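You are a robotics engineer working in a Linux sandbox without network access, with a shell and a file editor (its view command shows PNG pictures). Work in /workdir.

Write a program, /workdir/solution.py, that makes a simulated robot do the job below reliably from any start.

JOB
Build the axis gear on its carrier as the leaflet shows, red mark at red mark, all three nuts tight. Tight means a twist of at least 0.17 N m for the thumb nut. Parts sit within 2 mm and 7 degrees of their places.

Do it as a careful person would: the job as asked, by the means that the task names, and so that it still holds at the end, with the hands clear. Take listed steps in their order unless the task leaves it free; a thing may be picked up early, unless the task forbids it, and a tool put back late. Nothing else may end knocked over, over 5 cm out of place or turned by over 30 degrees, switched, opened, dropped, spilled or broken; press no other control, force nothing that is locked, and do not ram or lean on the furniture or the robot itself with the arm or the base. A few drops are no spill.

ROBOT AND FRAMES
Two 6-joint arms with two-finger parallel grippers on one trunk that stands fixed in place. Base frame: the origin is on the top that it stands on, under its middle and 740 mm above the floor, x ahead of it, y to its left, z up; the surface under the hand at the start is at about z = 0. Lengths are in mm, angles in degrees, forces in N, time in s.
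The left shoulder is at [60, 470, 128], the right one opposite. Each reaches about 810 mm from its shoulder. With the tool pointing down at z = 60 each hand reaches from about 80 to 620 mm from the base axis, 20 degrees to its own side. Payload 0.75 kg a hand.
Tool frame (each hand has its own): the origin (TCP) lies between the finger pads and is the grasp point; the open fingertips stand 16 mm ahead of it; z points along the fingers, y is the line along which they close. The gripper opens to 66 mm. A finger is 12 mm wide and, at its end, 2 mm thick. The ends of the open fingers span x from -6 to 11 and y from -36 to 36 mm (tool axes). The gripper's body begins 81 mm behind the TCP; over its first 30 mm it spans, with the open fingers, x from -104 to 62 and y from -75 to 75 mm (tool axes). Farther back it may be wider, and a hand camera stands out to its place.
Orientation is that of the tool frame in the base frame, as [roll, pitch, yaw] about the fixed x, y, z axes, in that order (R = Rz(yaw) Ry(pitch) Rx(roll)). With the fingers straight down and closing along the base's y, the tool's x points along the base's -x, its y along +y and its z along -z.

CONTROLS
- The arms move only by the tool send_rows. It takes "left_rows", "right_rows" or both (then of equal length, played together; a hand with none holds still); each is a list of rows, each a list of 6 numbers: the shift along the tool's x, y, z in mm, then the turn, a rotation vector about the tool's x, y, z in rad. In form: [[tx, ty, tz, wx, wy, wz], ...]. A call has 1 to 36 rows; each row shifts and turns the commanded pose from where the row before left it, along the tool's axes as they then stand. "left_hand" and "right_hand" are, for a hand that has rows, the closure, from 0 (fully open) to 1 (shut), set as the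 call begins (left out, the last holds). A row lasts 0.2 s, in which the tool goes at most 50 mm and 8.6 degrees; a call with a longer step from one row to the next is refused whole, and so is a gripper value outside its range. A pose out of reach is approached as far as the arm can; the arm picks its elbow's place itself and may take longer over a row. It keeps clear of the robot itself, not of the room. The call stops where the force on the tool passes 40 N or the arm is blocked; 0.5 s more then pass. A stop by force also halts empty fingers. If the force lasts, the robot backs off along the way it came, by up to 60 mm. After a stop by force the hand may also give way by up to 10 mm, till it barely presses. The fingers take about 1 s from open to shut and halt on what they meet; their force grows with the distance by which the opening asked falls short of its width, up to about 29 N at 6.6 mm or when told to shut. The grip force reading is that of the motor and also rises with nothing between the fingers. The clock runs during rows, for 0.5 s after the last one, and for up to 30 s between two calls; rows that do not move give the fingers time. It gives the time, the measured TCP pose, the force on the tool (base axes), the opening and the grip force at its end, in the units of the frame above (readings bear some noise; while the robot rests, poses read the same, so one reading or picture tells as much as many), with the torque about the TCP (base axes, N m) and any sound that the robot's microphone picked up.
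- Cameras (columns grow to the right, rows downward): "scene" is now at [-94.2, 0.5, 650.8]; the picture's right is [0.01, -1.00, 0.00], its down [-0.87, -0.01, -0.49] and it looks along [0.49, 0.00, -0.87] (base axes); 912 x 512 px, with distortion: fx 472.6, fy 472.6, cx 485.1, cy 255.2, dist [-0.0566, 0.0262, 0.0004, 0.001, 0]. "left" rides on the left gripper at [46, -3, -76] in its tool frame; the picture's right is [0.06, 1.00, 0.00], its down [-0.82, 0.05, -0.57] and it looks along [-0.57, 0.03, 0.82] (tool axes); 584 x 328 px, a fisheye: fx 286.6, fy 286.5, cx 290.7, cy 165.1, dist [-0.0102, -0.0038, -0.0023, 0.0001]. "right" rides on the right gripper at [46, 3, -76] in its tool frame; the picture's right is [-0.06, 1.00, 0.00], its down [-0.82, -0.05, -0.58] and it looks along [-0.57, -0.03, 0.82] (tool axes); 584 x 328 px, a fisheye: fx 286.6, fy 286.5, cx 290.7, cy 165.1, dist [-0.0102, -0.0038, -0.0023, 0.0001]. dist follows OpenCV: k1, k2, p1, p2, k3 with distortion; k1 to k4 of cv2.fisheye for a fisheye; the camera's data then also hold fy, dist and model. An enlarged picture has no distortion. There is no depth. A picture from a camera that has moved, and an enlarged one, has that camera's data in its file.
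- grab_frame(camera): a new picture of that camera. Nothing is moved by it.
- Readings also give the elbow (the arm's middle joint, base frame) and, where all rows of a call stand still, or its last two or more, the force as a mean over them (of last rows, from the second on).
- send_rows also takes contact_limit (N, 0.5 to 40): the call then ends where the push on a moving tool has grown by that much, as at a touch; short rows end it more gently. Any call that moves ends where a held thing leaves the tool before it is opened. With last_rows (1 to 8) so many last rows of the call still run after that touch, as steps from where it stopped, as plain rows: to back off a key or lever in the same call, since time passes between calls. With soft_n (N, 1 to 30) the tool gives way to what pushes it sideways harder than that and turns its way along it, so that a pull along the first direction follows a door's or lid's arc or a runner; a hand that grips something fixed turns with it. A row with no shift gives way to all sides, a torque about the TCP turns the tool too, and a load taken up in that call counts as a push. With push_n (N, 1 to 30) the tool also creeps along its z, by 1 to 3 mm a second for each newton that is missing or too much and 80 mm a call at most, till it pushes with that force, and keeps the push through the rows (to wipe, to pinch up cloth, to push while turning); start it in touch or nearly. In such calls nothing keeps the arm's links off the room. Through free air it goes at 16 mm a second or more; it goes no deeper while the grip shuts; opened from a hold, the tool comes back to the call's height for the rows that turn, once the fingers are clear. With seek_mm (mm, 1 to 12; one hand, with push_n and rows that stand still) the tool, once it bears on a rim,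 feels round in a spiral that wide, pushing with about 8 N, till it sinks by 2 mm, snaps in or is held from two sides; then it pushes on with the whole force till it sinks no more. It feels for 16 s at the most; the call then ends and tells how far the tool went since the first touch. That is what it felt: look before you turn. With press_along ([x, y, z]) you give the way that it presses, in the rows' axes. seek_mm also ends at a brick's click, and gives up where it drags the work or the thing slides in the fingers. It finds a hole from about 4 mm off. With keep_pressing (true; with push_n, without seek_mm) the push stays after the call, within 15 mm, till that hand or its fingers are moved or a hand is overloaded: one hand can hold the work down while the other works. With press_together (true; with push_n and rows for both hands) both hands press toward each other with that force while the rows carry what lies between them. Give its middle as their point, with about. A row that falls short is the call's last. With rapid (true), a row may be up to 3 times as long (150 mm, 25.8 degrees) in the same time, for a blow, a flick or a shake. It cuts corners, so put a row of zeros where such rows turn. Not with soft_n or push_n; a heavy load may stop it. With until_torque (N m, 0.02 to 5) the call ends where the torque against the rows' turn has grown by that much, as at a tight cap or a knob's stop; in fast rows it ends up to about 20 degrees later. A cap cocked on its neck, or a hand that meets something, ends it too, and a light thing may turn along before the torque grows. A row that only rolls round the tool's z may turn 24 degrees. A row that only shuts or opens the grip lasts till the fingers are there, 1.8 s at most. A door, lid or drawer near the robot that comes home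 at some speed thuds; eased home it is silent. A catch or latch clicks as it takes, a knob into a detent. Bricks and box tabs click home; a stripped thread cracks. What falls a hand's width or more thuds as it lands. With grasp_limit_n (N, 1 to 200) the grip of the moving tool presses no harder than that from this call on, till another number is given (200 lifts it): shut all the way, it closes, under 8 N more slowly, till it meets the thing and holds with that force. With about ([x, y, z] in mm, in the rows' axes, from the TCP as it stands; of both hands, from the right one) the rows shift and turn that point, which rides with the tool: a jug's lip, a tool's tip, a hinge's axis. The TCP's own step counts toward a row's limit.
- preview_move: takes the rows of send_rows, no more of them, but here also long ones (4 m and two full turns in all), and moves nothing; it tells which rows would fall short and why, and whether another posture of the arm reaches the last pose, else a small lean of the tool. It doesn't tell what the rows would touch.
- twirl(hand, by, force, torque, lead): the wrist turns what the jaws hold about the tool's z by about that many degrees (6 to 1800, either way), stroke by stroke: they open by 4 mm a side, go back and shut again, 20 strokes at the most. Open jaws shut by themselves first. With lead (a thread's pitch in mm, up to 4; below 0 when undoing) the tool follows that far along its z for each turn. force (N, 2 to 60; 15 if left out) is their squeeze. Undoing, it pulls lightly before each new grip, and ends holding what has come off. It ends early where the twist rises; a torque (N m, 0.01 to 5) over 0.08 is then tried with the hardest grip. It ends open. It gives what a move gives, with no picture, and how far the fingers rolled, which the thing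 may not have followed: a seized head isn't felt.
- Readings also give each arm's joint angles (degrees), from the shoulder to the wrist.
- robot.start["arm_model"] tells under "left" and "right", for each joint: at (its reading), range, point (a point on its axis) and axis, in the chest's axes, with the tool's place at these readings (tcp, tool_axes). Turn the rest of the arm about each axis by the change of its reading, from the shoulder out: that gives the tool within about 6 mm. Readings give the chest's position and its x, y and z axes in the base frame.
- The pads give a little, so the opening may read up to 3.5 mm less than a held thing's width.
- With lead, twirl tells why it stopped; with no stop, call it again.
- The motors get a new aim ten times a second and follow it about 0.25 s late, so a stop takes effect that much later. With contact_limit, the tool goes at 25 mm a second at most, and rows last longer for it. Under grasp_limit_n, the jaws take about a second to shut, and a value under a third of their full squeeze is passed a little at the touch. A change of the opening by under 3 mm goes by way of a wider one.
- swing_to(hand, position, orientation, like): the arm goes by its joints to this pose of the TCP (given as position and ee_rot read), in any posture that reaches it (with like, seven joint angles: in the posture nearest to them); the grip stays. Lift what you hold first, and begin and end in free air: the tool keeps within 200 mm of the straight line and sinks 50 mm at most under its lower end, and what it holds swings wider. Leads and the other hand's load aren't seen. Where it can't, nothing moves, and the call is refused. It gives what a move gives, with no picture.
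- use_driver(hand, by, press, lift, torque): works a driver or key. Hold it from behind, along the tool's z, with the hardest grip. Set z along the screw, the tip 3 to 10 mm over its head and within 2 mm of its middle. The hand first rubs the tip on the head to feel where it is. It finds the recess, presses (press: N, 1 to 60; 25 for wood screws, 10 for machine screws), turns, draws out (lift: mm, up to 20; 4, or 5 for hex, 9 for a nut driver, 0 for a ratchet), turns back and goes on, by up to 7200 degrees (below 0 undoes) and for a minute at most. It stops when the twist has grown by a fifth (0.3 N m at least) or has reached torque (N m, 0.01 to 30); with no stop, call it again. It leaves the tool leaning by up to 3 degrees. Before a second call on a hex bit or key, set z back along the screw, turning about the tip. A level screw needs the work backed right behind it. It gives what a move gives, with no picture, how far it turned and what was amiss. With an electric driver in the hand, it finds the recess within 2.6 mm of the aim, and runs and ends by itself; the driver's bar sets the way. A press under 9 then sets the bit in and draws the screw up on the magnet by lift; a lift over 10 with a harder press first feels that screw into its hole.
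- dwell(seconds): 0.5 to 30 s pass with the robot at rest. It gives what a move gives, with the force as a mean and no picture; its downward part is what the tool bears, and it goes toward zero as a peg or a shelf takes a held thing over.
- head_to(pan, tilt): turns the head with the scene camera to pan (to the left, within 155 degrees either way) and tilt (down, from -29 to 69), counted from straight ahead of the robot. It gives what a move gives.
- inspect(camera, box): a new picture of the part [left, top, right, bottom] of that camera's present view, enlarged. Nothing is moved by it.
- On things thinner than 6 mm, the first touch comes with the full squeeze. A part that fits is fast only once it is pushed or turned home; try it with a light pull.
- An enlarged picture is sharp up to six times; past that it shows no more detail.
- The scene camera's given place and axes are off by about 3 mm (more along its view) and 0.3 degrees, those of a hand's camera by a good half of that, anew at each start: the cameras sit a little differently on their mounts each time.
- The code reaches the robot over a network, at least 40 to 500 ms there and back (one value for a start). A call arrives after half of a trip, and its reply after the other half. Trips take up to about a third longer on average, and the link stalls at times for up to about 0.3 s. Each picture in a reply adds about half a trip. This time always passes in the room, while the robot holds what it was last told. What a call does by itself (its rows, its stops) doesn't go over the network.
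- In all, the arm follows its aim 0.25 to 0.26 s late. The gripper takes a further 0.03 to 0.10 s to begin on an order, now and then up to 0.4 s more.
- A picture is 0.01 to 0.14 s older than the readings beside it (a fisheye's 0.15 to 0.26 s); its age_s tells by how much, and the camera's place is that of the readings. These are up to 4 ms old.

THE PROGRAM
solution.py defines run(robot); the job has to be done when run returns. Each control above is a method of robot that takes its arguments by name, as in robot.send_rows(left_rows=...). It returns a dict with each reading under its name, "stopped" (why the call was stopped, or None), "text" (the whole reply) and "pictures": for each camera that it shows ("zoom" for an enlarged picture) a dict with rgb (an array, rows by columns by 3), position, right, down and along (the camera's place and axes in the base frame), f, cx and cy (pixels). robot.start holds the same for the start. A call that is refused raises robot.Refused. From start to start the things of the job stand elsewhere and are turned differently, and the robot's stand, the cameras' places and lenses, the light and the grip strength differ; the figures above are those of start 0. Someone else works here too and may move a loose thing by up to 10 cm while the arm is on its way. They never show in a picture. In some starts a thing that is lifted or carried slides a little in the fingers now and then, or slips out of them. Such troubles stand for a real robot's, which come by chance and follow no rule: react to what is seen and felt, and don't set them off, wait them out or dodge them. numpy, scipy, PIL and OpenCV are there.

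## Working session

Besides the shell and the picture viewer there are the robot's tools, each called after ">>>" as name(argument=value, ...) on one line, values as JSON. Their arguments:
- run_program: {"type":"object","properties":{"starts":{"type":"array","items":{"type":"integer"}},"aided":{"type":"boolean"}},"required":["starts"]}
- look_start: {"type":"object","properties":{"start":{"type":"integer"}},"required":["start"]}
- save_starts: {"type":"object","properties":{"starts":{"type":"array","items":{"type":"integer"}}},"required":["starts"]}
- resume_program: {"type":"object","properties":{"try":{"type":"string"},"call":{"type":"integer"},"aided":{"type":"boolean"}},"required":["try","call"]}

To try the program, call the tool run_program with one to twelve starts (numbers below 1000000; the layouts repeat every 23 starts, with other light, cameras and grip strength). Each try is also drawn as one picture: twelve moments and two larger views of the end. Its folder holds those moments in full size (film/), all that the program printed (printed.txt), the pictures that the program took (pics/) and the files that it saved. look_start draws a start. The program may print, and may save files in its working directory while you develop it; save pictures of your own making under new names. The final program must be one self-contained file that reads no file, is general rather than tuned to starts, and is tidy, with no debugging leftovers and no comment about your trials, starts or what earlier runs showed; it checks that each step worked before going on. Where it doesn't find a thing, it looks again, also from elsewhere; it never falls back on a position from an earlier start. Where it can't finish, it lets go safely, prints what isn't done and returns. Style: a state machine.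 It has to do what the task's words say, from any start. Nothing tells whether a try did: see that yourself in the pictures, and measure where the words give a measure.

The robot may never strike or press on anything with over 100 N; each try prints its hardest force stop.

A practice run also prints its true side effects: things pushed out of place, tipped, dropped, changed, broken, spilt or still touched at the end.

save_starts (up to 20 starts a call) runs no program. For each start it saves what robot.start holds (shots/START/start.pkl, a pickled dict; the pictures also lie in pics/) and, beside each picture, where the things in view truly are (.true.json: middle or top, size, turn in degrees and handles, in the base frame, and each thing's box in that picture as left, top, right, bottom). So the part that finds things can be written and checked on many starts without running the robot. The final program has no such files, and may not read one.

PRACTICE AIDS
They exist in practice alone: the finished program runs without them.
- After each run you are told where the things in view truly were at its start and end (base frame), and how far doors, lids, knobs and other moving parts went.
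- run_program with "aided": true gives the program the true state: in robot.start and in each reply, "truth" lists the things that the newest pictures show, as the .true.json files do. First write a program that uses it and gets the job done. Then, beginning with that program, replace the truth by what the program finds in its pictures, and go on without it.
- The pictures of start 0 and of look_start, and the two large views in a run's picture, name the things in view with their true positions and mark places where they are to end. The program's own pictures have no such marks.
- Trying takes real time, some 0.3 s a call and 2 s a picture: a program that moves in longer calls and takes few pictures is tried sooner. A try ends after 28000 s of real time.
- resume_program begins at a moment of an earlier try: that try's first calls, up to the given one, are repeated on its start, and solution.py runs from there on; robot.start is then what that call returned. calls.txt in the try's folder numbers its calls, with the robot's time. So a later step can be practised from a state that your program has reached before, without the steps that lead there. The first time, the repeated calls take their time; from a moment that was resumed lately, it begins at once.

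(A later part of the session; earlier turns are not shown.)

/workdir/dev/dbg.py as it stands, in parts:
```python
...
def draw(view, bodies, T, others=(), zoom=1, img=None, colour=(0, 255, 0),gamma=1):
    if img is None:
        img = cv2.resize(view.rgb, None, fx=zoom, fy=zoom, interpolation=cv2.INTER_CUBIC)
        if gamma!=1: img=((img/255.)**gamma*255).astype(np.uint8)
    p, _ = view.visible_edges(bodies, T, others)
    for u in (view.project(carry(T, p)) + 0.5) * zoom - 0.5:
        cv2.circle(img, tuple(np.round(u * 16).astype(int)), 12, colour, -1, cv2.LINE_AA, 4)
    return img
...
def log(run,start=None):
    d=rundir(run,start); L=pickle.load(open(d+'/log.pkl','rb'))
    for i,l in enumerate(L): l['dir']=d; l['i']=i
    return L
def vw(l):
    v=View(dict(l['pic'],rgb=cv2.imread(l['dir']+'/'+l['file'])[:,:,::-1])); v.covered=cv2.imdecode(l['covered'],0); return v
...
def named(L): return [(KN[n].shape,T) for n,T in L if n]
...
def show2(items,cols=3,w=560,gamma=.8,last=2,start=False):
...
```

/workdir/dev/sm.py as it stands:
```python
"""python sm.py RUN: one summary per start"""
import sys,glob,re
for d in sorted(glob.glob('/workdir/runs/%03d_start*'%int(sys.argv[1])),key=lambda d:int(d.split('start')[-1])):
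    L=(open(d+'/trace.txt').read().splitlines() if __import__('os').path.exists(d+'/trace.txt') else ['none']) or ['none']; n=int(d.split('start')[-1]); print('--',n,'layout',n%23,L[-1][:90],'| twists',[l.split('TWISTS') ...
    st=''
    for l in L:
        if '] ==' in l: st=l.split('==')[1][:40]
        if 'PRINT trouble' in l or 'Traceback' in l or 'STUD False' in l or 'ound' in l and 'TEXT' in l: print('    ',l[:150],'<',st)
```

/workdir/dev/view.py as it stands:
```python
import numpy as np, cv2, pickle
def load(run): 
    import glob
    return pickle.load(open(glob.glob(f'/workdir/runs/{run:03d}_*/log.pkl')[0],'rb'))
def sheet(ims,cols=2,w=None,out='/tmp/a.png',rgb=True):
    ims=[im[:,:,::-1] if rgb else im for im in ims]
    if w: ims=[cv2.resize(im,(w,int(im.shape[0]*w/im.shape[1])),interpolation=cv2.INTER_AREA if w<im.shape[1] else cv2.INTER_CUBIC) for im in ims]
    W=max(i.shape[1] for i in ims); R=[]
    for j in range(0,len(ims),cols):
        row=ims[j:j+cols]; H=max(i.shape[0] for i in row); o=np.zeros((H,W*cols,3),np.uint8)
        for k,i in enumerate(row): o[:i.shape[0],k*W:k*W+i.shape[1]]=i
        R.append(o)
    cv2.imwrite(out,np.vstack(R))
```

```bash
cd /workdir/dev; cat /tmp/mc2.txt; python sm.py 27; grep -n "trouble" ../runs/027_start168/trace.txt ../runs/027_start160/trace.txt | cut -c1-200; cat tr.sh
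```

```text
Counter({'n': 199, 'retry': 0, 'fail': 0})
-- 160 layout 22 [675 1307] PRINT calls 675 real 2078 s left 0 | twists ['[0.33 0.25]', '[0.32 0.32]', '[0.36 0.26]'] relays 2
     [290 528] PRINT trouble: the pin does not go in <  insert pin
     [381 704] PRINT trouble: the pin is not where it was <  approach pin right lean 10 cost 2.8  pi
-- 162 layout 1 [582 1028] PRINT calls 582 real 1646 s left 0 | twists ['[0.33 0.3 ]', '[0.28 0.22]', '[0.18 0.18 0.17 0.21]'] relays 2
-- 164 layout 3 [593 1018] PRINT calls 593 real 1653 s left 0 | twists ['[0.26 0.27]', '[0.38 0.34]', '[0.28 0.28]'] relays 3
-- 166 layout 5 [600 1165] PRINT calls 600 real 1768 s left 0 | twists ['[0.17 0.2 ]', '[0.28 0.31]', '[0.36 0.32]'] relays 2
     [56 102] PRINT trouble: the left arm fell short: stopped in row 17 (left hand): the held thing left the tool; the commanded pose is now the measured o <  bring ring
-- 168 layout 7 [484 917] PRINT calls 484 real 1628 s left 5 | twists [] relays 0
     [78 143] PRINT trouble: the ring sits badly <  check ring
     [318 604] PRINT trouble: the pin does not go in <  insert pin
     [327 624] PRINT trouble: the pin is not where it was <  approach pin left lean 0 cost 1.4  pin 
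     [423 822] PRINT trouble: no pin can be taken <  choose pin
     [439 828] PRINT trouble: no pin can be taken <  choose pin
     [454 858] PRINT trouble: no pin can be taken <  choose pin
     [469 887] PRINT trouble: no pin can be taken <  choose pin
-- 170 layout 9 [565 1014] PRINT calls 565 real 1657 s left 0 | twists ['[0.29 0.26]', '[0.3  0.29]', '[0.29 0.25]'] relays 2
     [72 112] PRINT trouble: the gold cam is not where it was <  approach gold cam left lean 0 cost 2.1 
-- 172 layout 11 [571 1293] PRINT calls 571 real 1839 s left 0 | twists ['[0.21 0.17]', '[0.27 0.33]', '[0.22 0.19]'] relays 2
     [56 110] PRINT trouble: the left arm fell short: stopped in row 10 (left hand): the held thing left the tool; the commanded pose is now the measured o <  bring ring
-- 174 layout 13 [593 1127] PRINT calls 593 real 1786 s left 0 | twists ['[0.15 0.19 0.16 0.16]', '[0.2 0.2]', '[0.14 0.14 0.2 ]'] relays 2
     [75 136] PRINT trouble: the right arm fell short: stopped in row 12 (right hand): the held thing left the tool; the commanded pose is now the measured <  set_down gold cam
     [116 216] PRINT trouble: the blue disc is not where it was <  approach blue disc left lean 10 cost 9.
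../runs/027_start168/trace.txt:166:[78 143] PRINT trouble: the ring sits badly
../runs/027_start168/trace.txt:499:[318 604] PRINT trouble: the pin does not go in
../runs/027_start168/trace.txt:509:[327 624] PRINT trouble: the pin is not where it was
../runs/027_start168/trace.txt:699:[423 822] PRINT trouble: no pin can be taken
../runs/027_start168/trace.txt:772:[439 828] PRINT trouble: no pin can be taken
../runs/027_start168/trace.txt:845:[454 858] PRINT trouble: no pin can be taken
../runs/027_start168/trace.txt:917:[469 887] PRINT trouble: no pin can be taken
../runs/027_start160/trace.txt:454:[290 528] PRINT trouble: the pin does not go in
../runs/027_start160/trace.txt:571:[381 704] PRINT trouble: the pin is not where it was
#!/bin/bash
# tr.sh RUN START FROM_CALL [TO_CALL]
awk -v a=$3 -v b=${4:-99999} '{n=substr($1,2)+0; if(n>=a && n<=b) print}' /workdir/runs/$(printf %03d $1)_start$2/trace.txt | grep -v '^\[[0-9]* [0-9]*\]     fit [^b]' | grep -v 'fit b[l]' | cut -c1-${W:-170}
```

```bash
cd /workdir/dev; ./tr.sh 27 168 285 330; echo ------; ./tr.sh 27 160 262 300
```

```text
[285 533]   miss [-0.28 -0.91 -0.61] dq [ 0.12  0.07  0.01 -0.05 -0.18  0.04] F [ 1.3 -1.1  2. ]
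[287 534]   look 76
[287 534]     best pin share 0.46 n 143 [-0.11 -0.23 -0.65 -0.11  0.99  0.  ] rivals 0.36@14 0.37@9 0.40@7
[287 534]     fit base share 0.33 n 1184 [ 0.01 -0.18 -0.26 -0.2   0.11 -0.05]
[288 538]   miss [-0.02  0.01  1.47] dq [-0.06 -0.22  0.06  0.12 -0.01  0.11] F [ 1.6 -0.9  2.6]
[289 540]   miss [ 2.99 -1.92  8.8 ] dq [-0.   -0.74 -0.59 -0.36  0.38 -0.13] F [ 1.3  0.  14.6]
[290 543]   miss [-0.04  0.22  1.09] dq [ 0.04 -0.11 -0.04 -0.11  0.13 -0.04] F [ 0.9 -0.8  2.5]
[292 544]   look 77
[292 544]     best pin share 0.43 n 143 [ 0.6   0.   -0.82  0.52  0.16  0.  ] rivals 0.40@13 0.39@10 0.39@7
[292 544]     fit base share 0.34 n 1183 [-0.09 -0.03  0.41 -0.16  0.08  0.01]
[293 548]   miss [-0.52  0.14  0.29] dq [ 0.01 -0.07  0.06  0.07  0.04 -0.06] F [ 1.1 -0.9  1.5]
[294 551]   miss [ 2.01 -0.86  7.35] dq [-0.01 -0.6  -0.52 -0.28  0.53  0.19] F [ 1.5  0.6 13.2]
[295 554]   miss [-0.54  0.96  1.11] dq [ 0.08 -0.25  0.18 -0.18  0.09 -0.02] F [ 1.8 -1.5  2.1]
[296 557]   miss [-0.17  0.12  0.98] dq [-0.09 -0.08 -0.07  0.18  0.16 -0.03] F [ 1.4 -0.5  2.8]
[298 558]   look 78
[298 558]     best pin share 0.40 n 141 [ 0.12  0.21 -0.49  0.73  0.08 -0.  ] rivals 0.37@13 0.34@14 0.38@9
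[298 558]     fit base share 0.34 n 1182 [-0.17 -0.14 -0.19 -0.    0.06 -0.05]
[299 562]   miss [ 0.33  1.27 -0.69] dq [-0.08 -0.04  0.21 -0.09 -0.05 -0.11] F [ 0.9 -1.5  2. ]
[300 564]   miss [ 2.22 -0.37  7.26] dq [-0.02 -0.45 -0.74 -0.37  0.86 -0.01] F [ 0.2  2.5 11.5]
[301 567]   miss [-0.4   0.86 -3.  ] dq [ 0.07  0.27  0.17 -0.15 -0.09  0.23] F [ 0.1  0.3 -0.3]
[302 570]   miss [-0.16 -0.72  0.53] dq [ 0.05  0.04 -0.17  0.03  0.08  0.02] F [ 1.2 -0.4  1.8]
[304 572]   look 79
[304 572]     best pin share 0.40 n 143 [ 0.16 -0.01 -0.65  0.18  0.32 -0.  ] rivals 0.38@15 0.31@9 0.31@7
[304 572]     fit base share 0.35 n 1183 [ 0.18 -0.13  0.06  0.   -0.04  0.01]
[305 576]   miss [ 0.77 -1.05  1.87] dq [ 0.11  0.1  -0.54 -0.23  0.36  0.19] F [ 0.8 -1.3  2.6]
[306 578]   miss [ 1.3  -2.2   6.57] dq [ 0.13 -0.28 -0.88 -0.24  0.73  0.1 ] F [ 2.2 -2.2 13.1]
[307 581]   miss [ 1.5  -0.13  1.45] dq [-0.11  0.12 -0.48 -0.08  0.37 -0.09] F [ 1.8 -0.3  2.5]
[308 584]   miss [ 0.6  -1.2   0.16] dq [ 0.03  0.23 -0.41 -0.03  0.15  0.03] F [ 2.1 -1.3  2.9]
[310 585]   look 80
[310 585]     best pin share 0.45 n 148 [-0.51 -0.42  0.27 -1.51 -0.22 -0.  ] rivals 0.35@13 0.37@10 0.33@13
[310 585]     fit base share 0.36 n 1169 [ 0.16  0.25 -0.04  0.04 -0.01 -0.03]
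[311 589]   miss [-0.32  1.02  1.88] dq [ 0.03 -0.25  0.03 -0.12  0.27  0.16] F [ 1.  -0.9  2.2]
[312 591]   miss [ 2.08 -1.13  6.53] dq [ 0.01 -0.4  -0.67 -0.31  0.61  0.01] F [ 2.1 -1.7 11.2]
[313 594]   miss [ 0.67 -0.29  2.2 ] dq [ 0.   -0.04 -0.37 -0.11  0.35  0.02] F [ 2.  -0.7  2.3]
[314 597]   miss [0.33 0.49 1.2 ] dq [ 0.01 -0.04 -0.18 -0.15  0.29 -0.08] F [ 1.9 -0.8  2.4]
[316 598]   look 81
[316 598]     best pin share 0.48 n 142 [ 0.13  0.04  0.17 -0.11  0.34  0.  ] rivals 0.38@13 0.41@10 0.36@13
[316 598]     fit base share 0.36 n 1184 [-0.24 -0.21  0.04 -0.02  0.05  0.  ]
[317 602]   miss [-0.44  0.01 -0.59] dq [ 0.09 -0.    0.12 -0.08 -0.11  0.05] F [ 0.7 -1.   1.7]
[318 604]   miss [ 1.83 -0.77  6.49] dq [ 0.16 -0.65 -0.27 -0.56  0.23  0.35] F [ 1.8 -1.2 11.5]
[318 604] PRINT trouble: the pin does not go in
[318 604] == recover pin
[318 604] == set_down pin
[321 614]   look 82
[321 614]     best pin share 0.38 n 152 [-1.04  1.59 -0.47  0.    0.53 -0.  ] rivals 0.33@14 0.33@12 0.30@8
[323 619]   grip 23 -> 22.7 0.0
[324 621] == choose pin
[324 621] == approach pin left lean 0 cost 1.4  pin [120.    77.65   0.  ]
[327 624]   look 83
[327 624]     best pin share 0.21 n 218 [ 8.07 -1.52  0.02 -0.14  0.01  0.  ] rivals 0.16@7 0.20@2 0.19@4
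[327 624] PRINT trouble: the pin is not where it was
[327 624] == recover pin
[328 626]   grip 23 -> 22.7 0.0
[328 626] == survey pin
------
[263 472]   look 68
[263 472]     best pin share 0.71 n 142 [-2.44  0.31  0.23 -0.1   3.44 -0.  ] rivals 0.40@4
[263 472]     fit base share 0.40 n 903 [-0.13 -0.01  0.14  0.11  0.09 -0.16]
[264 476]   miss [ 0.26 -0.26  0.9 ] dq [-0.03 -0.15  0.07  0.02 -0.04 -0.24] F [0.7 0.  2.2]
[265 478]   miss [0.83 2.93 7.38] dq [ 0.03 -0.63 -0.31  0.4   0.08 -0.42] F [-1.6 -1.8 10.7]
[266 481]   miss [ 0.27 -0.41  0.27] dq [-0.01  0.04 -0.18 -0.21  0.31  0.16] F [1.6 0.6 2.5]
[268 482]   look 69
[268 482]     best pin share 0.69 n 143 [-2.54 -0.26  0.22 -0.07  3.46 -0.  ] rivals 
[268 482]     fit base share 0.35 n 909 [ 0.19 -0.12  0.06 -0.1  -0.02  0.21]
[269 486]   miss [-1.62  0.86  0.5 ] dq [ 0.09 -0.03 -0.09  0.43  0.24 -0.39] F [0.1 0.3 2.5]
[270 488]   miss [2.41 4.05 9.01] dq [ 0.08 -0.67 -0.43 -0.02 -0.19 -0.07] F [-0.1  0.1  9.2]
[271 491]   miss [-0.21  0.49  1.12] dq [ 0.03 -0.13  0.02  0.03 -0.06  0.28] F [-0.4  1.8  2.4]
[273 492]   look 70
[273 492]     best pin share 0.74 n 142 [ 0.07 -0.03  0.04 -0.03  0.08 -0.  ] rivals 
[273 492]     fit base share 0.33 n 912 [-1.02 -1.09  1.26 -0.1   0.65  0.89]
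[274 496]   miss [-0.46  0.16  0.2 ] dq [ 0.06  0.04 -0.18 -0.11  0.31  0.13] F [0.8 0.5 3. ]
[275 498]   miss [1.52 3.69 8.21] dq [ 0.08 -0.65 -0.34  0.29 -0.12 -0.39] F [ 0.4  0.1 11.4]
[276 501]   miss [-0.92 -0.15  0.04] dq [ 0.04 -0.15  0.25  0.19 -0.17 -0.16] F [-0.7  0.1  1.4]
[278 502]   look 71
[278 502]     best pin share 0.72 n 142 [ 0.01  0.04  0.02 -0.04 -0.08 -0.  ] rivals 
[278 502]     fit base share 0.35 n 940 [-0.16 -0.41  0.09 -0.07  0.17 -0.11]
[279 506]   miss [0.48 0.47 0.41] dq [ 0.05  0.15 -0.39 -0.39  0.38  0.42] F [0.1 1.3 2.6]
[280 508]   miss [0.6  1.92 7.06] dq [ 0.13 -0.6  -0.46 -0.42  0.53  0.23] F [-1.5 -2.9  8.6]
[281 511]   miss [ 0.21 -0.24  0.23] dq [-0.03  0.11 -0.31 -0.19  0.48  0.27] F [ 1.1 -0.1  2.2]
[283 512]   look 72
[283 512]     best pin share 0.70 n 142 [-0.18  0.2  -0.05  0.09  0.42  0.  ] rivals 
[283 512]     fit base share 0.36 n 905 [ 0.01  0.11  0.13  0.11  0.   -0.03]
[284 516]   miss [-0.17 -0.45  0.32] dq [ 0.08 -0.03 -0.12 -0.47  0.29  0.27] F [0.1 0.3 1.9]
[285 518]   miss [0.93 3.27 6.31] dq [ 0.13 -0.44 -0.39  0.11  0.04 -0.27] F [-1.1 -1.4 10. ]
[286 521]   miss [-0.31  0.79 -0.03] dq [ 0.03  0.06 -0.04  0.22 -0.06 -0.2 ] F [0.9 0.6 2. ]
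[288 522]   look 73
[288 522]     best pin share 0.70 n 145 [-2.38 -0.28  0.08 -0.01  2.72 -0.  ] rivals 
[288 522]     fit base share 0.35 n 934 [-0.06 -0.39 -0.31 -0.1   0.02  0.08]
[289 526]   miss [ 0.25 -0.37  0.78] dq [-0.06 -0.2   0.24  0.25 -0.26 -0.36] F [0.3 0.4 2.8]
[290 528]   miss [2.36 4.39 8.14] dq [ 0.16 -0.46 -0.65 -0.36  0.01  0.17] F [-0.3 -0.3  8. ]
[290 528] PRINT trouble: the pin does not go in
[290 528] == recover pin
[290 528] == set_down pin
[293 536]   look 74
[293 536]     best pin share 0.85 n 142 [0.24 0.17 0.24 0.13 0.   0.  ] rivals 0.43@11 0.42@13
[295 540]   grip 23 -> 22.7 0.0
[296 542] == choose pin
[296 542] == approach pin right lean 0 cost 1.6  pin [184.23 -83.86   0.  ]
[299 546]   look 75
[299 546]     best pin share 0.64 n 218 [ 0.13 -0.8  -0.88  0.01 -0.16 -0.  ] rivals 
[299 546] == grasp pin
[300 550]   miss [-0.34  1.9   2.15] dq [ 0.06  0.08 -0.6   0.14  0.51  0.14] F [0.2 1.  2. ]
```

```bash
cd /workdir/dev; cat dbg.py; ./tr.sh 27 168 58 95
```

```text
import pickle,glob,json,numpy as np,cv2
from view import sheet,load
import lib; from lib import *
np.set_printoptions(suppress=True,linewidth=200,precision=2)
def draw(view, bodies, T, others=(), zoom=1, img=None, colour=(0, 255, 0),gamma=1):
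    if img is None:
        img = cv2.resize(view.rgb, None, fx=zoom, fy=zoom, interpolation=cv2.INTER_CUBIC)
        if gamma!=1: img=((img/255.)**gamma*255).astype(np.uint8)
    p, _ = view.visible_edges(bodies, T, others)
    for u in (view.project(carry(T, p)) + 0.5) * zoom - 0.5:
        cv2.circle(img, tuple(np.round(u * 16).astype(int)), 12, colour, -1, cv2.LINE_AA, 4)
    return img
def truth(k): return json.load(open(f'/workdir/shots/{k%23}/pics/000_scene.true.json'))['things']
def rundir(run,start=None): return sorted(glob.glob(f'/workdir/runs/{run:03d}_start{"*" if start is None else start}'))[0]
def log(run,start=None):
    d=rundir(run,start); L=pickle.load(open(d+'/log.pkl','rb'))
    for i,l in enumerate(L): l['dir']=d; l['i']=i
    return L
def vw(l):
    v=View(dict(l['pic'],rgb=cv2.imread(l['dir']+'/'+l['file'])[:,:,::-1])); v.covered=cv2.imdecode(l['covered'],0); return v
def shade(v,img=None):
    img=(v.rgb if img is None else img).copy(); m=cv2.resize(v.covered,img.shape[1::-1])
    cv2.drawContours(img,cv2.findContours(m,cv2.RETR_LIST,cv2.CHAIN_APPROX_SIMPLE)[0],-1,(255,0,255),1); return img
def scatter(x,y,c,title,yr=None,w=330,h=280):
    im=np.full((h,w,3),255,np.uint8); x=np.array(x,float); y=np.array(y,float); x0,x1=x.min(),x.max()+1e-9; y0,y1=yr or (y.min(),y.max())
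    P=lambda a,b:(int(35+(a-x0)/(x1-x0)*(w-45)),int(h-20-(b-y0)/(y1-y0)*(h-40)))
    for g in np.linspace(y0,y1,11): cv2.line(im,P(x0,g),P(x1,g),(215,)*3); cv2.putText(im,'%.1f'%g,(0,P(0,g)[1]+4),0,.38,(0,0,0))
    for a,b,k in zip(x,y,c): cv2.circle(im,P(a,b),2,k,-1)
    cv2.putText(im,'%s  x %.2f..%.2f'%(title,x0,x1),(35,12),0,.42,(0,0,0)); return im
KN={x.name:x for x in vars(lib).values() if isinstance(x,Kind)}
def named(L): return [(KN[n].shape,T) for n,T in L if n]
def show(run,start,ids,cols=3,w=500,fits=True,gamma=1):
    L=log(run,start); ims=[]
    for i in ids:
        v=vw(L[i]); img=shade(v); img=((img/255.)**gamma*255).astype(np.uint8)
        for f,c in zip(L[i]['fits'][-3:] if fits else [],[(0,255,0),(255,255,0),(0,255,255)]): img=draw(v,named(f['bodies']),f['T'],named(f['others']),img=img,colour=c)
        cv2.putText(img,'%d %s'%(i,L[i]['tag']),(5,20),0,.7,(255,255,255),2); ims.append(img)
    sheet(ims,cols,w)
def show2(items,cols=3,w=560,gamma=.8,last=2,start=False):
    ims=[]
    for run,st,ids in items:
        L=log(run,st)
        for i in ids:
            v=vw(L[i]); img=shade(v); img=((img/255.)**gamma*255).astype(np.uint8)
            for f in L[i]['fits'][-last:] if last else []:
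                base=f['bodies'][0][0]=='base'; img=draw(v,named(f['bodies']),f['T'],named(f['others']),img=img,colour=(0,255,255) if base else (0,255,0))
                if start and not base: img=draw(v,named(f['bodies']),f['start'],named(f['others']),img=img,colour=(255,0,0))
            cv2.putText(img,'%d/%d %s'%(st,i,L[i]['tag']),(5,20),0,.7,(255,255,255),2); ims.append(img)
    sheet(ims,cols,w)
[59 104]   look 25
[59 104]     best ring share 0.53 n 542 [-0.27 -0.59 -0.81  0.    0.04  0.48] rivals 
[59 104] == grasp ring
[60 108]   miss [0.31 0.05 2.52] dq [ 0.06 -0.59 -0.14 -0.2   0.59  0.47] F [ 2.  -0.8  2.2]
[61 111]   miss [ 1.07 -1.17 -0.81] dq [-0.01  0.37 -0.11 -0.22 -0.38  0.34] F [ 1.2 -1.   2.6]
[62 112]   grip 0 -> 25.1 23.4
[62 112] == bring ring
[65 120]   look 26
[65 120]     best ring share 0.53 n 448 [ 1.34  1.65  0.18 -0.53  0.36 -1.54] rivals 
[65 120]     fit base share 0.54 n 386 [ 0.22 -0.02 -0.25 -0.06 -0.26  0.14]
[65 120] == insert ring
[66 123]   miss [ 0.17  0.15 -5.24] dq [-0.05  0.39  0.38  0.   -0.69  0.19] F [ 1.1 -1.8 -0.5]
[67 126]   miss [ 0.69 -0.53 -0.97] dq [-0.01  0.34 -0.37 -0.05  0.18 -0.14] F [ 0.5 -1.7 -2. ]
[69 128]   look 27
[69 128]     best ring share 0.49 n 452 [-0.29  0.08  0.04 -0.03 -0.12 -0.13] rivals 
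[69 128]     fit base share 0.54 n 343 [ 0.15 -0.04  0.78  0.14 -0.18 -0.03]
[70 132]   miss [0.28 0.31 1.77] dq [-0.1  -0.15 -0.1   0.12  0.24 -0.08] F [ 1.  -1.8 -1.8]
[71 133]   miss [0.17 0.25 1.03] dq [-0.09 -0.22  0.14  0.13 -0.07 -0.08] F [ 1.7 -2.7 -0.5]
[71 133] == release ring
[72 134]   grip 33.1 -> 33.0 0.1
[73 136] == check ring
[75 138]   look 28
[75 138]     fit base share 0.53 n 498 [-0.45 -0.05 -0.55 -0.14  0.16 -0.22]
[75 138]     best ring share 0.57 n 506 [ 0.43 -0.34  0.3   0.02  0.51  1.51] rivals 0.20@6
[75 138]   SEAT ring [ 0.43 -0.34  0.3   0.02  0.51  1.51]
[78 143]   look 29
[78 143]     fit base share 0.55 n 521 [ 0.03 -0.32  0.24  0.14  0.34  0.04]
[78 143]     best ring share 0.47 n 391 [ 1.44  1.38  1.83  0.5  -0.33  1.79] rivals 
[78 143]   SEAT ring [ 1.44  1.38  1.83  0.5  -0.33  1.79]
[78 143] PRINT trouble: the ring sits badly
[78 143] == choose ring
[78 143] == approach ring left lean 0 cost 31.2  ring [255.68  75.77  18.83]
[81 151]   look 30
[81 151]     best ring share 0.51 n 429 [-0.85 -0.89 -1.38  0.01 -0.02  0.69] rivals 
[81 151] == grasp ring
[82 154]   miss [ 1.55 -0.27 -0.64] dq [-0.13  0.12 -0.07 -0.03 -0.24  0.12] F [ 1.  -0.6  4.9]
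[83 155]   grip 0 -> 5.7 23.0
[83 155] == bring ring
[86 159]   look 31
[86 159]     best ring share 0.48 n 415 [ 4.41 -3.87 -4.24  0.18 -3.59  3.96] rivals 0.15@7 0.43@1
[86 159]     fit base share 0.57 n 398 [-0.2  -0.07  0.12 -0.05  0.03  0.03]
[86 159] == insert ring
[87 163]   miss [ 1.08  2.12 -4.98] dq [-0.15  0.56  0.08 -0.23 -0.17 -0.45] F [ 1.6 -0.9 -0.3]
[88 166]   miss [ 0.47 -0.85  0.97] dq [ 0.    0.04 -0.27  0.    0.24  0.39] F [ 0.   0.3 -0.4]
[90 167]   look 32
[90 167]     best ring share 0.52 n 414 [-0.47 -0.28  0.17  0.02  0.01  0.35] rivals 
[90 167]     fit base share 0.53 n 381 [-0.1  -0.06  0.21 -0.11  0.13  0.03]
[91 172]   miss [ 0.23 -0.5   1.19] dq [-0.05 -0.2   0.1   0.13 -0.17 -0.04] F [ 2.   0.3 -1.9]
[92 173]   miss [0.72 0.35 1.11] dq [-0.07 -0.17  0.03 -0.05 -0.04 -0.2 ] F [-1.4  3.5  4.1]
[92 173] == release ring
[93 174]   grip 12 -> 11.8 0.2
[94 176] == check ring
```

```bash
cd /workdir/dev; ./tr.sh 27 168 275 286; python -c "
from dbg import *
show2([(27,168,[75,76,78,82,83]),(27,160,[68,70,73,74])],cols=3,w=560)"
```

```text
[275 512]   miss [-0.87  0.57 -0.16] dq [ 0.02 -0.19  0.34  0.06 -0.16 -0.02] F [ 1.2 -0.4  2.1]
[277 513]   look 74
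[277 513]     best pin share 0.56 n 141 [ 2.19  0.07  0.42 -0.22 -1.56 -0.  ] rivals 0.37@14 0.38@9 0.42@16
[277 513]     fit base share 0.32 n 1268 [-0.11 -0.18  0.02  0.01 -0.08 -0.03]
[278 517]   miss [ 0.78 -0.   -0.29] dq [-0.05  0.09 -0.09 -0.07  0.   -0.18] F [ 0.9 -0.9  2.4]
[279 519]   miss [ 3.78 -1.2  10.52] dq [-0.04 -1.01 -0.49 -0.55  0.38  0.18] F [ 3.  -0.5 15.5]
[280 522]   miss [ 0.6   0.41 -0.05] dq [-0.02 -0.06  0.1  -0.15 -0.12 -0.01] F [ 1.2 -1.2  1.6]
[282 524]   look 75
[282 524]     best pin share 0.51 n 142 [ 0.71 -0.07 -1.41  0.41 -0.17 -0.  ] rivals 0.35@12 0.38@9 0.59@1
[282 524]     fit base share 0.33 n 1146 [-0.16  0.17  0.06 -0.04 -0.03 -0.02]
[283 527]   miss [-0.13 -0.22  0.66] dq [ 0.06 -0.02 -0.11 -0.05  0.11  0.15] F [ 1.6 -0.5  1. ]
[284 530]   miss [ 3.47 -0.76  9.29] dq [-0.05 -0.8  -0.59 -0.53  0.57 -0.21] F [ 0.8  1.2 16. ]
[285 533]   miss [-0.28 -0.91 -0.61] dq [ 0.12  0.07  0.01 -0.05 -0.18  0.04] F [ 1.3 -1.1  2. ]
```

View /tmp/a.png

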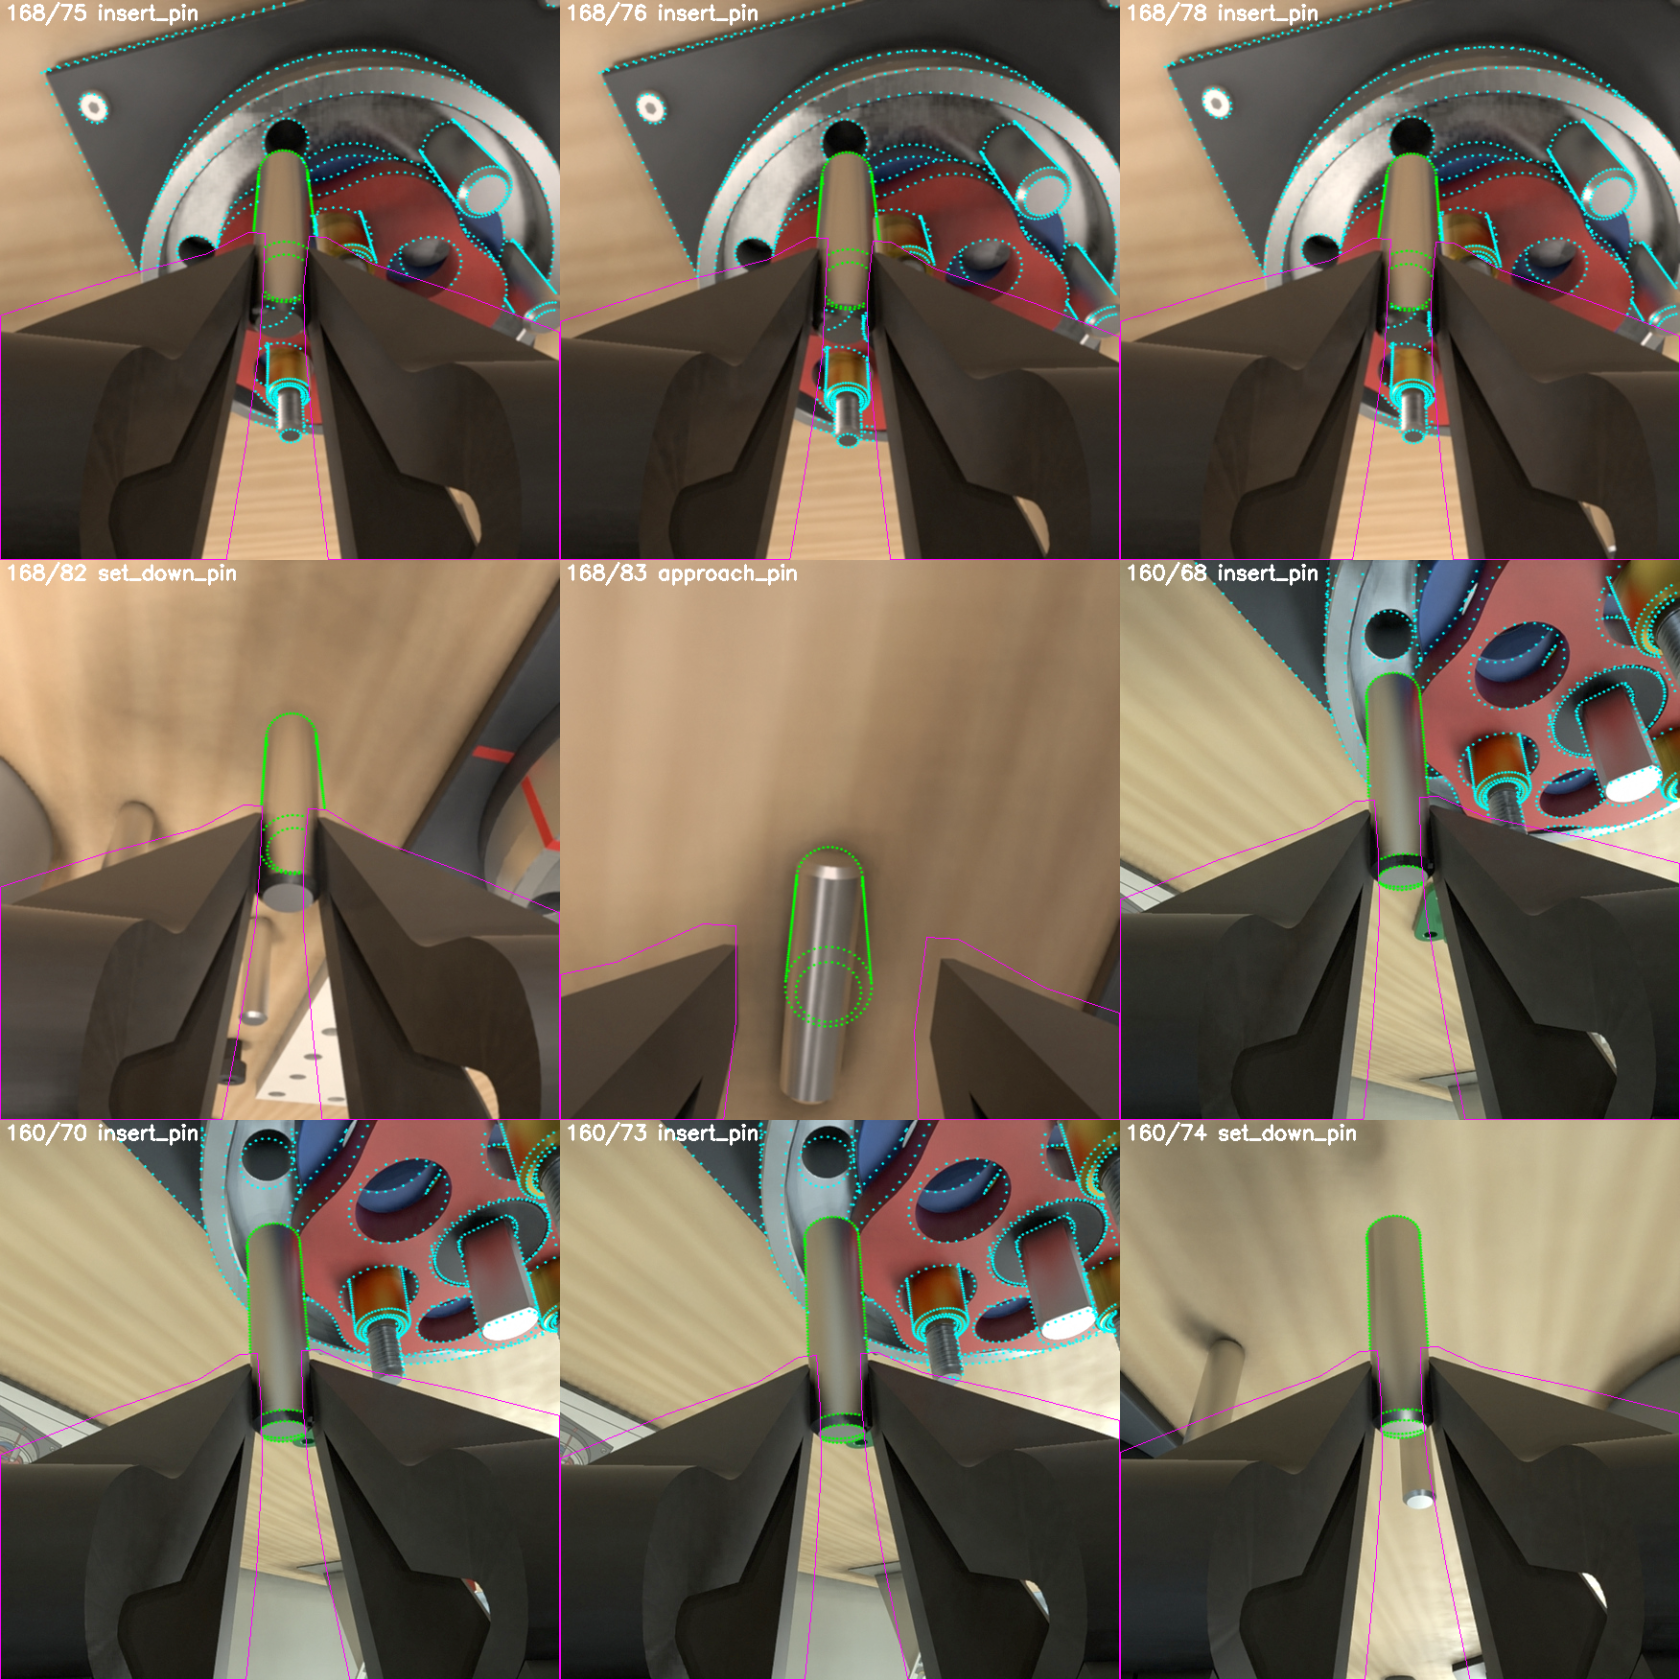

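```bash
cd /workdir/dev; ./tr.sh 27 160 236 263; ./tr.sh 27 160 300 312; python -c "
from dbg import *
L=log(27,160); ims=[]
for i in (65,66,68,70,73,77):
    v=vw(L[i]); img=None
    img=cv2.resize(v.rgb,None,fx=2,fy=2,interpolation=cv2.INTER_CUBIC)
    for f in L[i]['fits'][-2:]:
        base=f['bodies'][0][0]=='base'; img=draw(v,named(f['bodies']),f['T'],named(f['others']),zoom=2,img=img,colour=(0,255,255) if base else (0,255,0))
    img=np.ascontiguousarray(img[:800,300:1100]); cv2.putText(img,'%d %s'%(i,L[i]['tag']),(5,20),0,.7,(255,255,255),2); ims.append(img)
sheet(ims,3,640)"
```

```text
[236 423]   miss [ 0.04 -0.15  0.09] dq [ 0.03  0.09 -0.21 -0.13  0.24  0.1 ] F [1.8 0.1 2.2]
[237 424]   grip 0 -> 10.4 32.9
[237 424] == bring pin
[240 428]   look 63
[240 428]     best pin share 0.78 n 134 [-0.44 -0.12  0.45  0.1  -0.12 -0.  ] rivals 0.39@6
[240 428]     fit base share 0.48 n 1105 [-0.65  1.22  0.39  0.03  0.25  0.13]
[240 428] == insert pin
[241 431]   miss [-0.49 -0.17 -0.89] dq [ 0.09  0.14 -0.1  -0.14  0.19  0.09] F [1.5 0.3 1.3]
[243 433]   look 64
[243 433]     best pin share 0.79 n 134 [-0.16  0.11  0.14  0.02  0.02  0.  ] rivals 0.36@12
[243 433]     fit base share 0.48 n 898 [ 0.11 -0.05 -0.09  0.04  0.    0.02]
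[244 436]   miss [-0.21  0.02  0.28] dq [-0.04 -0.16  0.25  0.18 -0.27 -0.2 ] F [2.  0.3 2.3]
[245 438]   miss [1.46 2.79 7.76] dq [ 0.02 -0.56 -0.54  0.11  0.3  -0.42] F [-0.8 -2.5  8.8]
[246 441]   miss [-0.77 -0.46 -0.53] dq [ 0.04  0.01  0.05  0.01  0.12 -0.08] F [1.4 0.3 2.7]
[248 443]   look 65
[248 443]     best pin share 0.72 n 138 [-2.75 -0.18  0.24 -0.33  3.79 -0.  ] rivals 0.41@4
[248 443]     fit base share 0.35 n 900 [-0.18 -0.58  0.35 -0.21  0.12  0.02]
[249 446]   miss [-0.37  0.45  0.48] dq [ 0.05  0.01 -0.12  0.03  0.14 -0.01] F [1.2 0.3 2.6]
[250 448]   miss [2.37 4.23 9.3 ] dq [ 0.07 -0.71 -0.47 -0.01 -0.15  0.03] F [-0.3 -1.  12.6]
[251 451]   miss [ 0.37 -0.12 -0.3 ] dq [-0.04 -0.13  0.33  0.   -0.47  0.28] F [1.  0.3 2.1]
[253 452]   look 66
[253 452]     best pin share 0.71 n 139 [-1.18  0.4  -0.33  0.31  2.18 -0.  ] rivals 0.42@4
[253 452]     fit base share 0.38 n 903 [ 0.09 -0.06 -0.17 -0.09  0.03  0.08]
[254 456]   miss [-0.12  0.08  0.63] dq [-0.04  0.12 -0.4   0.1   0.57  0.04] F [1.4 1.  1.6]
[255 458]   miss [2.41 4.47 9.15] dq [ 0.03 -0.43 -0.99  0.11  0.5  -0.15] F [-0.7 -0.2 12.9]
[256 461]   miss [-0.35  0.48  0.86] dq [-0.04  0.07 -0.31  0.26  0.4  -0.16] F [1.  1.3 2.6]
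[258 462]   look 67
[258 462]     best pin share 0.71 n 139 [-1.06 -0.34  0.22 -0.02  1.37 -0.  ] rivals 
[258 462]     fit base share 0.38 n 926 [ 0.13 -0.07  0.21  0.04  0.02  0.01]
[259 466]   miss [0.16 0.46 0.15] dq [-0.02  0.11 -0.23  0.13  0.2  -0.23] F [0.9 0.9 2.4]
[260 468]   miss [1.55 3.46 8.35] dq [ 0.02 -0.59 -0.57  0.27  0.26 -0.51] F [-1.2 -0.8 11.3]
[261 471]   miss [-0.25  0.1  -0.26] dq [ 0.09  0.07 -0.09 -0.19  0.12  0.12] F [-0.2  0.5  2.3]
[263 472]   look 68
[263 472]     best pin share 0.71 n 142 [-2.44  0.31  0.23 -0.1   3.44 -0.  ] rivals 0.40@4
[263 472]     fit base share 0.40 n 903 [-0.13 -0.01  0.14  0.11  0.09 -0.16]
[300 550]   miss [-0.34  1.9   2.15] dq [ 0.06  0.08 -0.6   0.14  0.51  0.14] F [0.2 1.  2. ]
[301 553]   miss [-0.16 -0.07  0.31] dq [ 0.11 -0.2   0.24 -0.2  -0.29  0.36] F [-0.3 -0.2  2.1]
[302 554]   grip 0 -> 10.5 32.6
[302 554] == bring pin
[305 559]   look 76
[305 559]     best pin share 0.85 n 104 [ 0.04 -0.57  0.1  -0.67 -0.06  0.  ] rivals 0.40@10 0.44@4 0.48@2
[305 559]     fit base share 0.32 n 1215 [-0.41  0.54  3.25 -0.06 -0.06 -1.17]
[305 559] == insert pin
[306 562]   miss [-0.56  0.75  0.12] dq [ 0.05  0.31 -0.54  0.09  0.49  0.14] F [1.  0.6 2.9]
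[308 564]   look 77
[308 564]     best pin share 0.56 n 106 [ 0.11  0.3  -0.33  0.04  0.11 -0.  ] rivals 0.37@9 0.42@10 0.39@10
[308 564]     fit base share 0.33 n 1042 [ 0.17  0.19  0.03  0.26  0.07 -0.14]
[309 567]   miss [ 0.09  0.37 -0.05] dq [ 0.06 -0.02  0.04 -0.08 -0.12  0.05] F [0.6 0.4 2.7]
[310 569]   miss [-0.21  2.61  6.25] dq [ 0.2  -0.46 -0.44 -0.02  0.28  0.08] F [2.8 5.2 7.2]
[311 572]   miss [-0.12 -0.01 -0.15] dq [ 0.07  0.07 -0.1  -0.13  0.11  0.1 ] F [0.6 0.  1.5]
```

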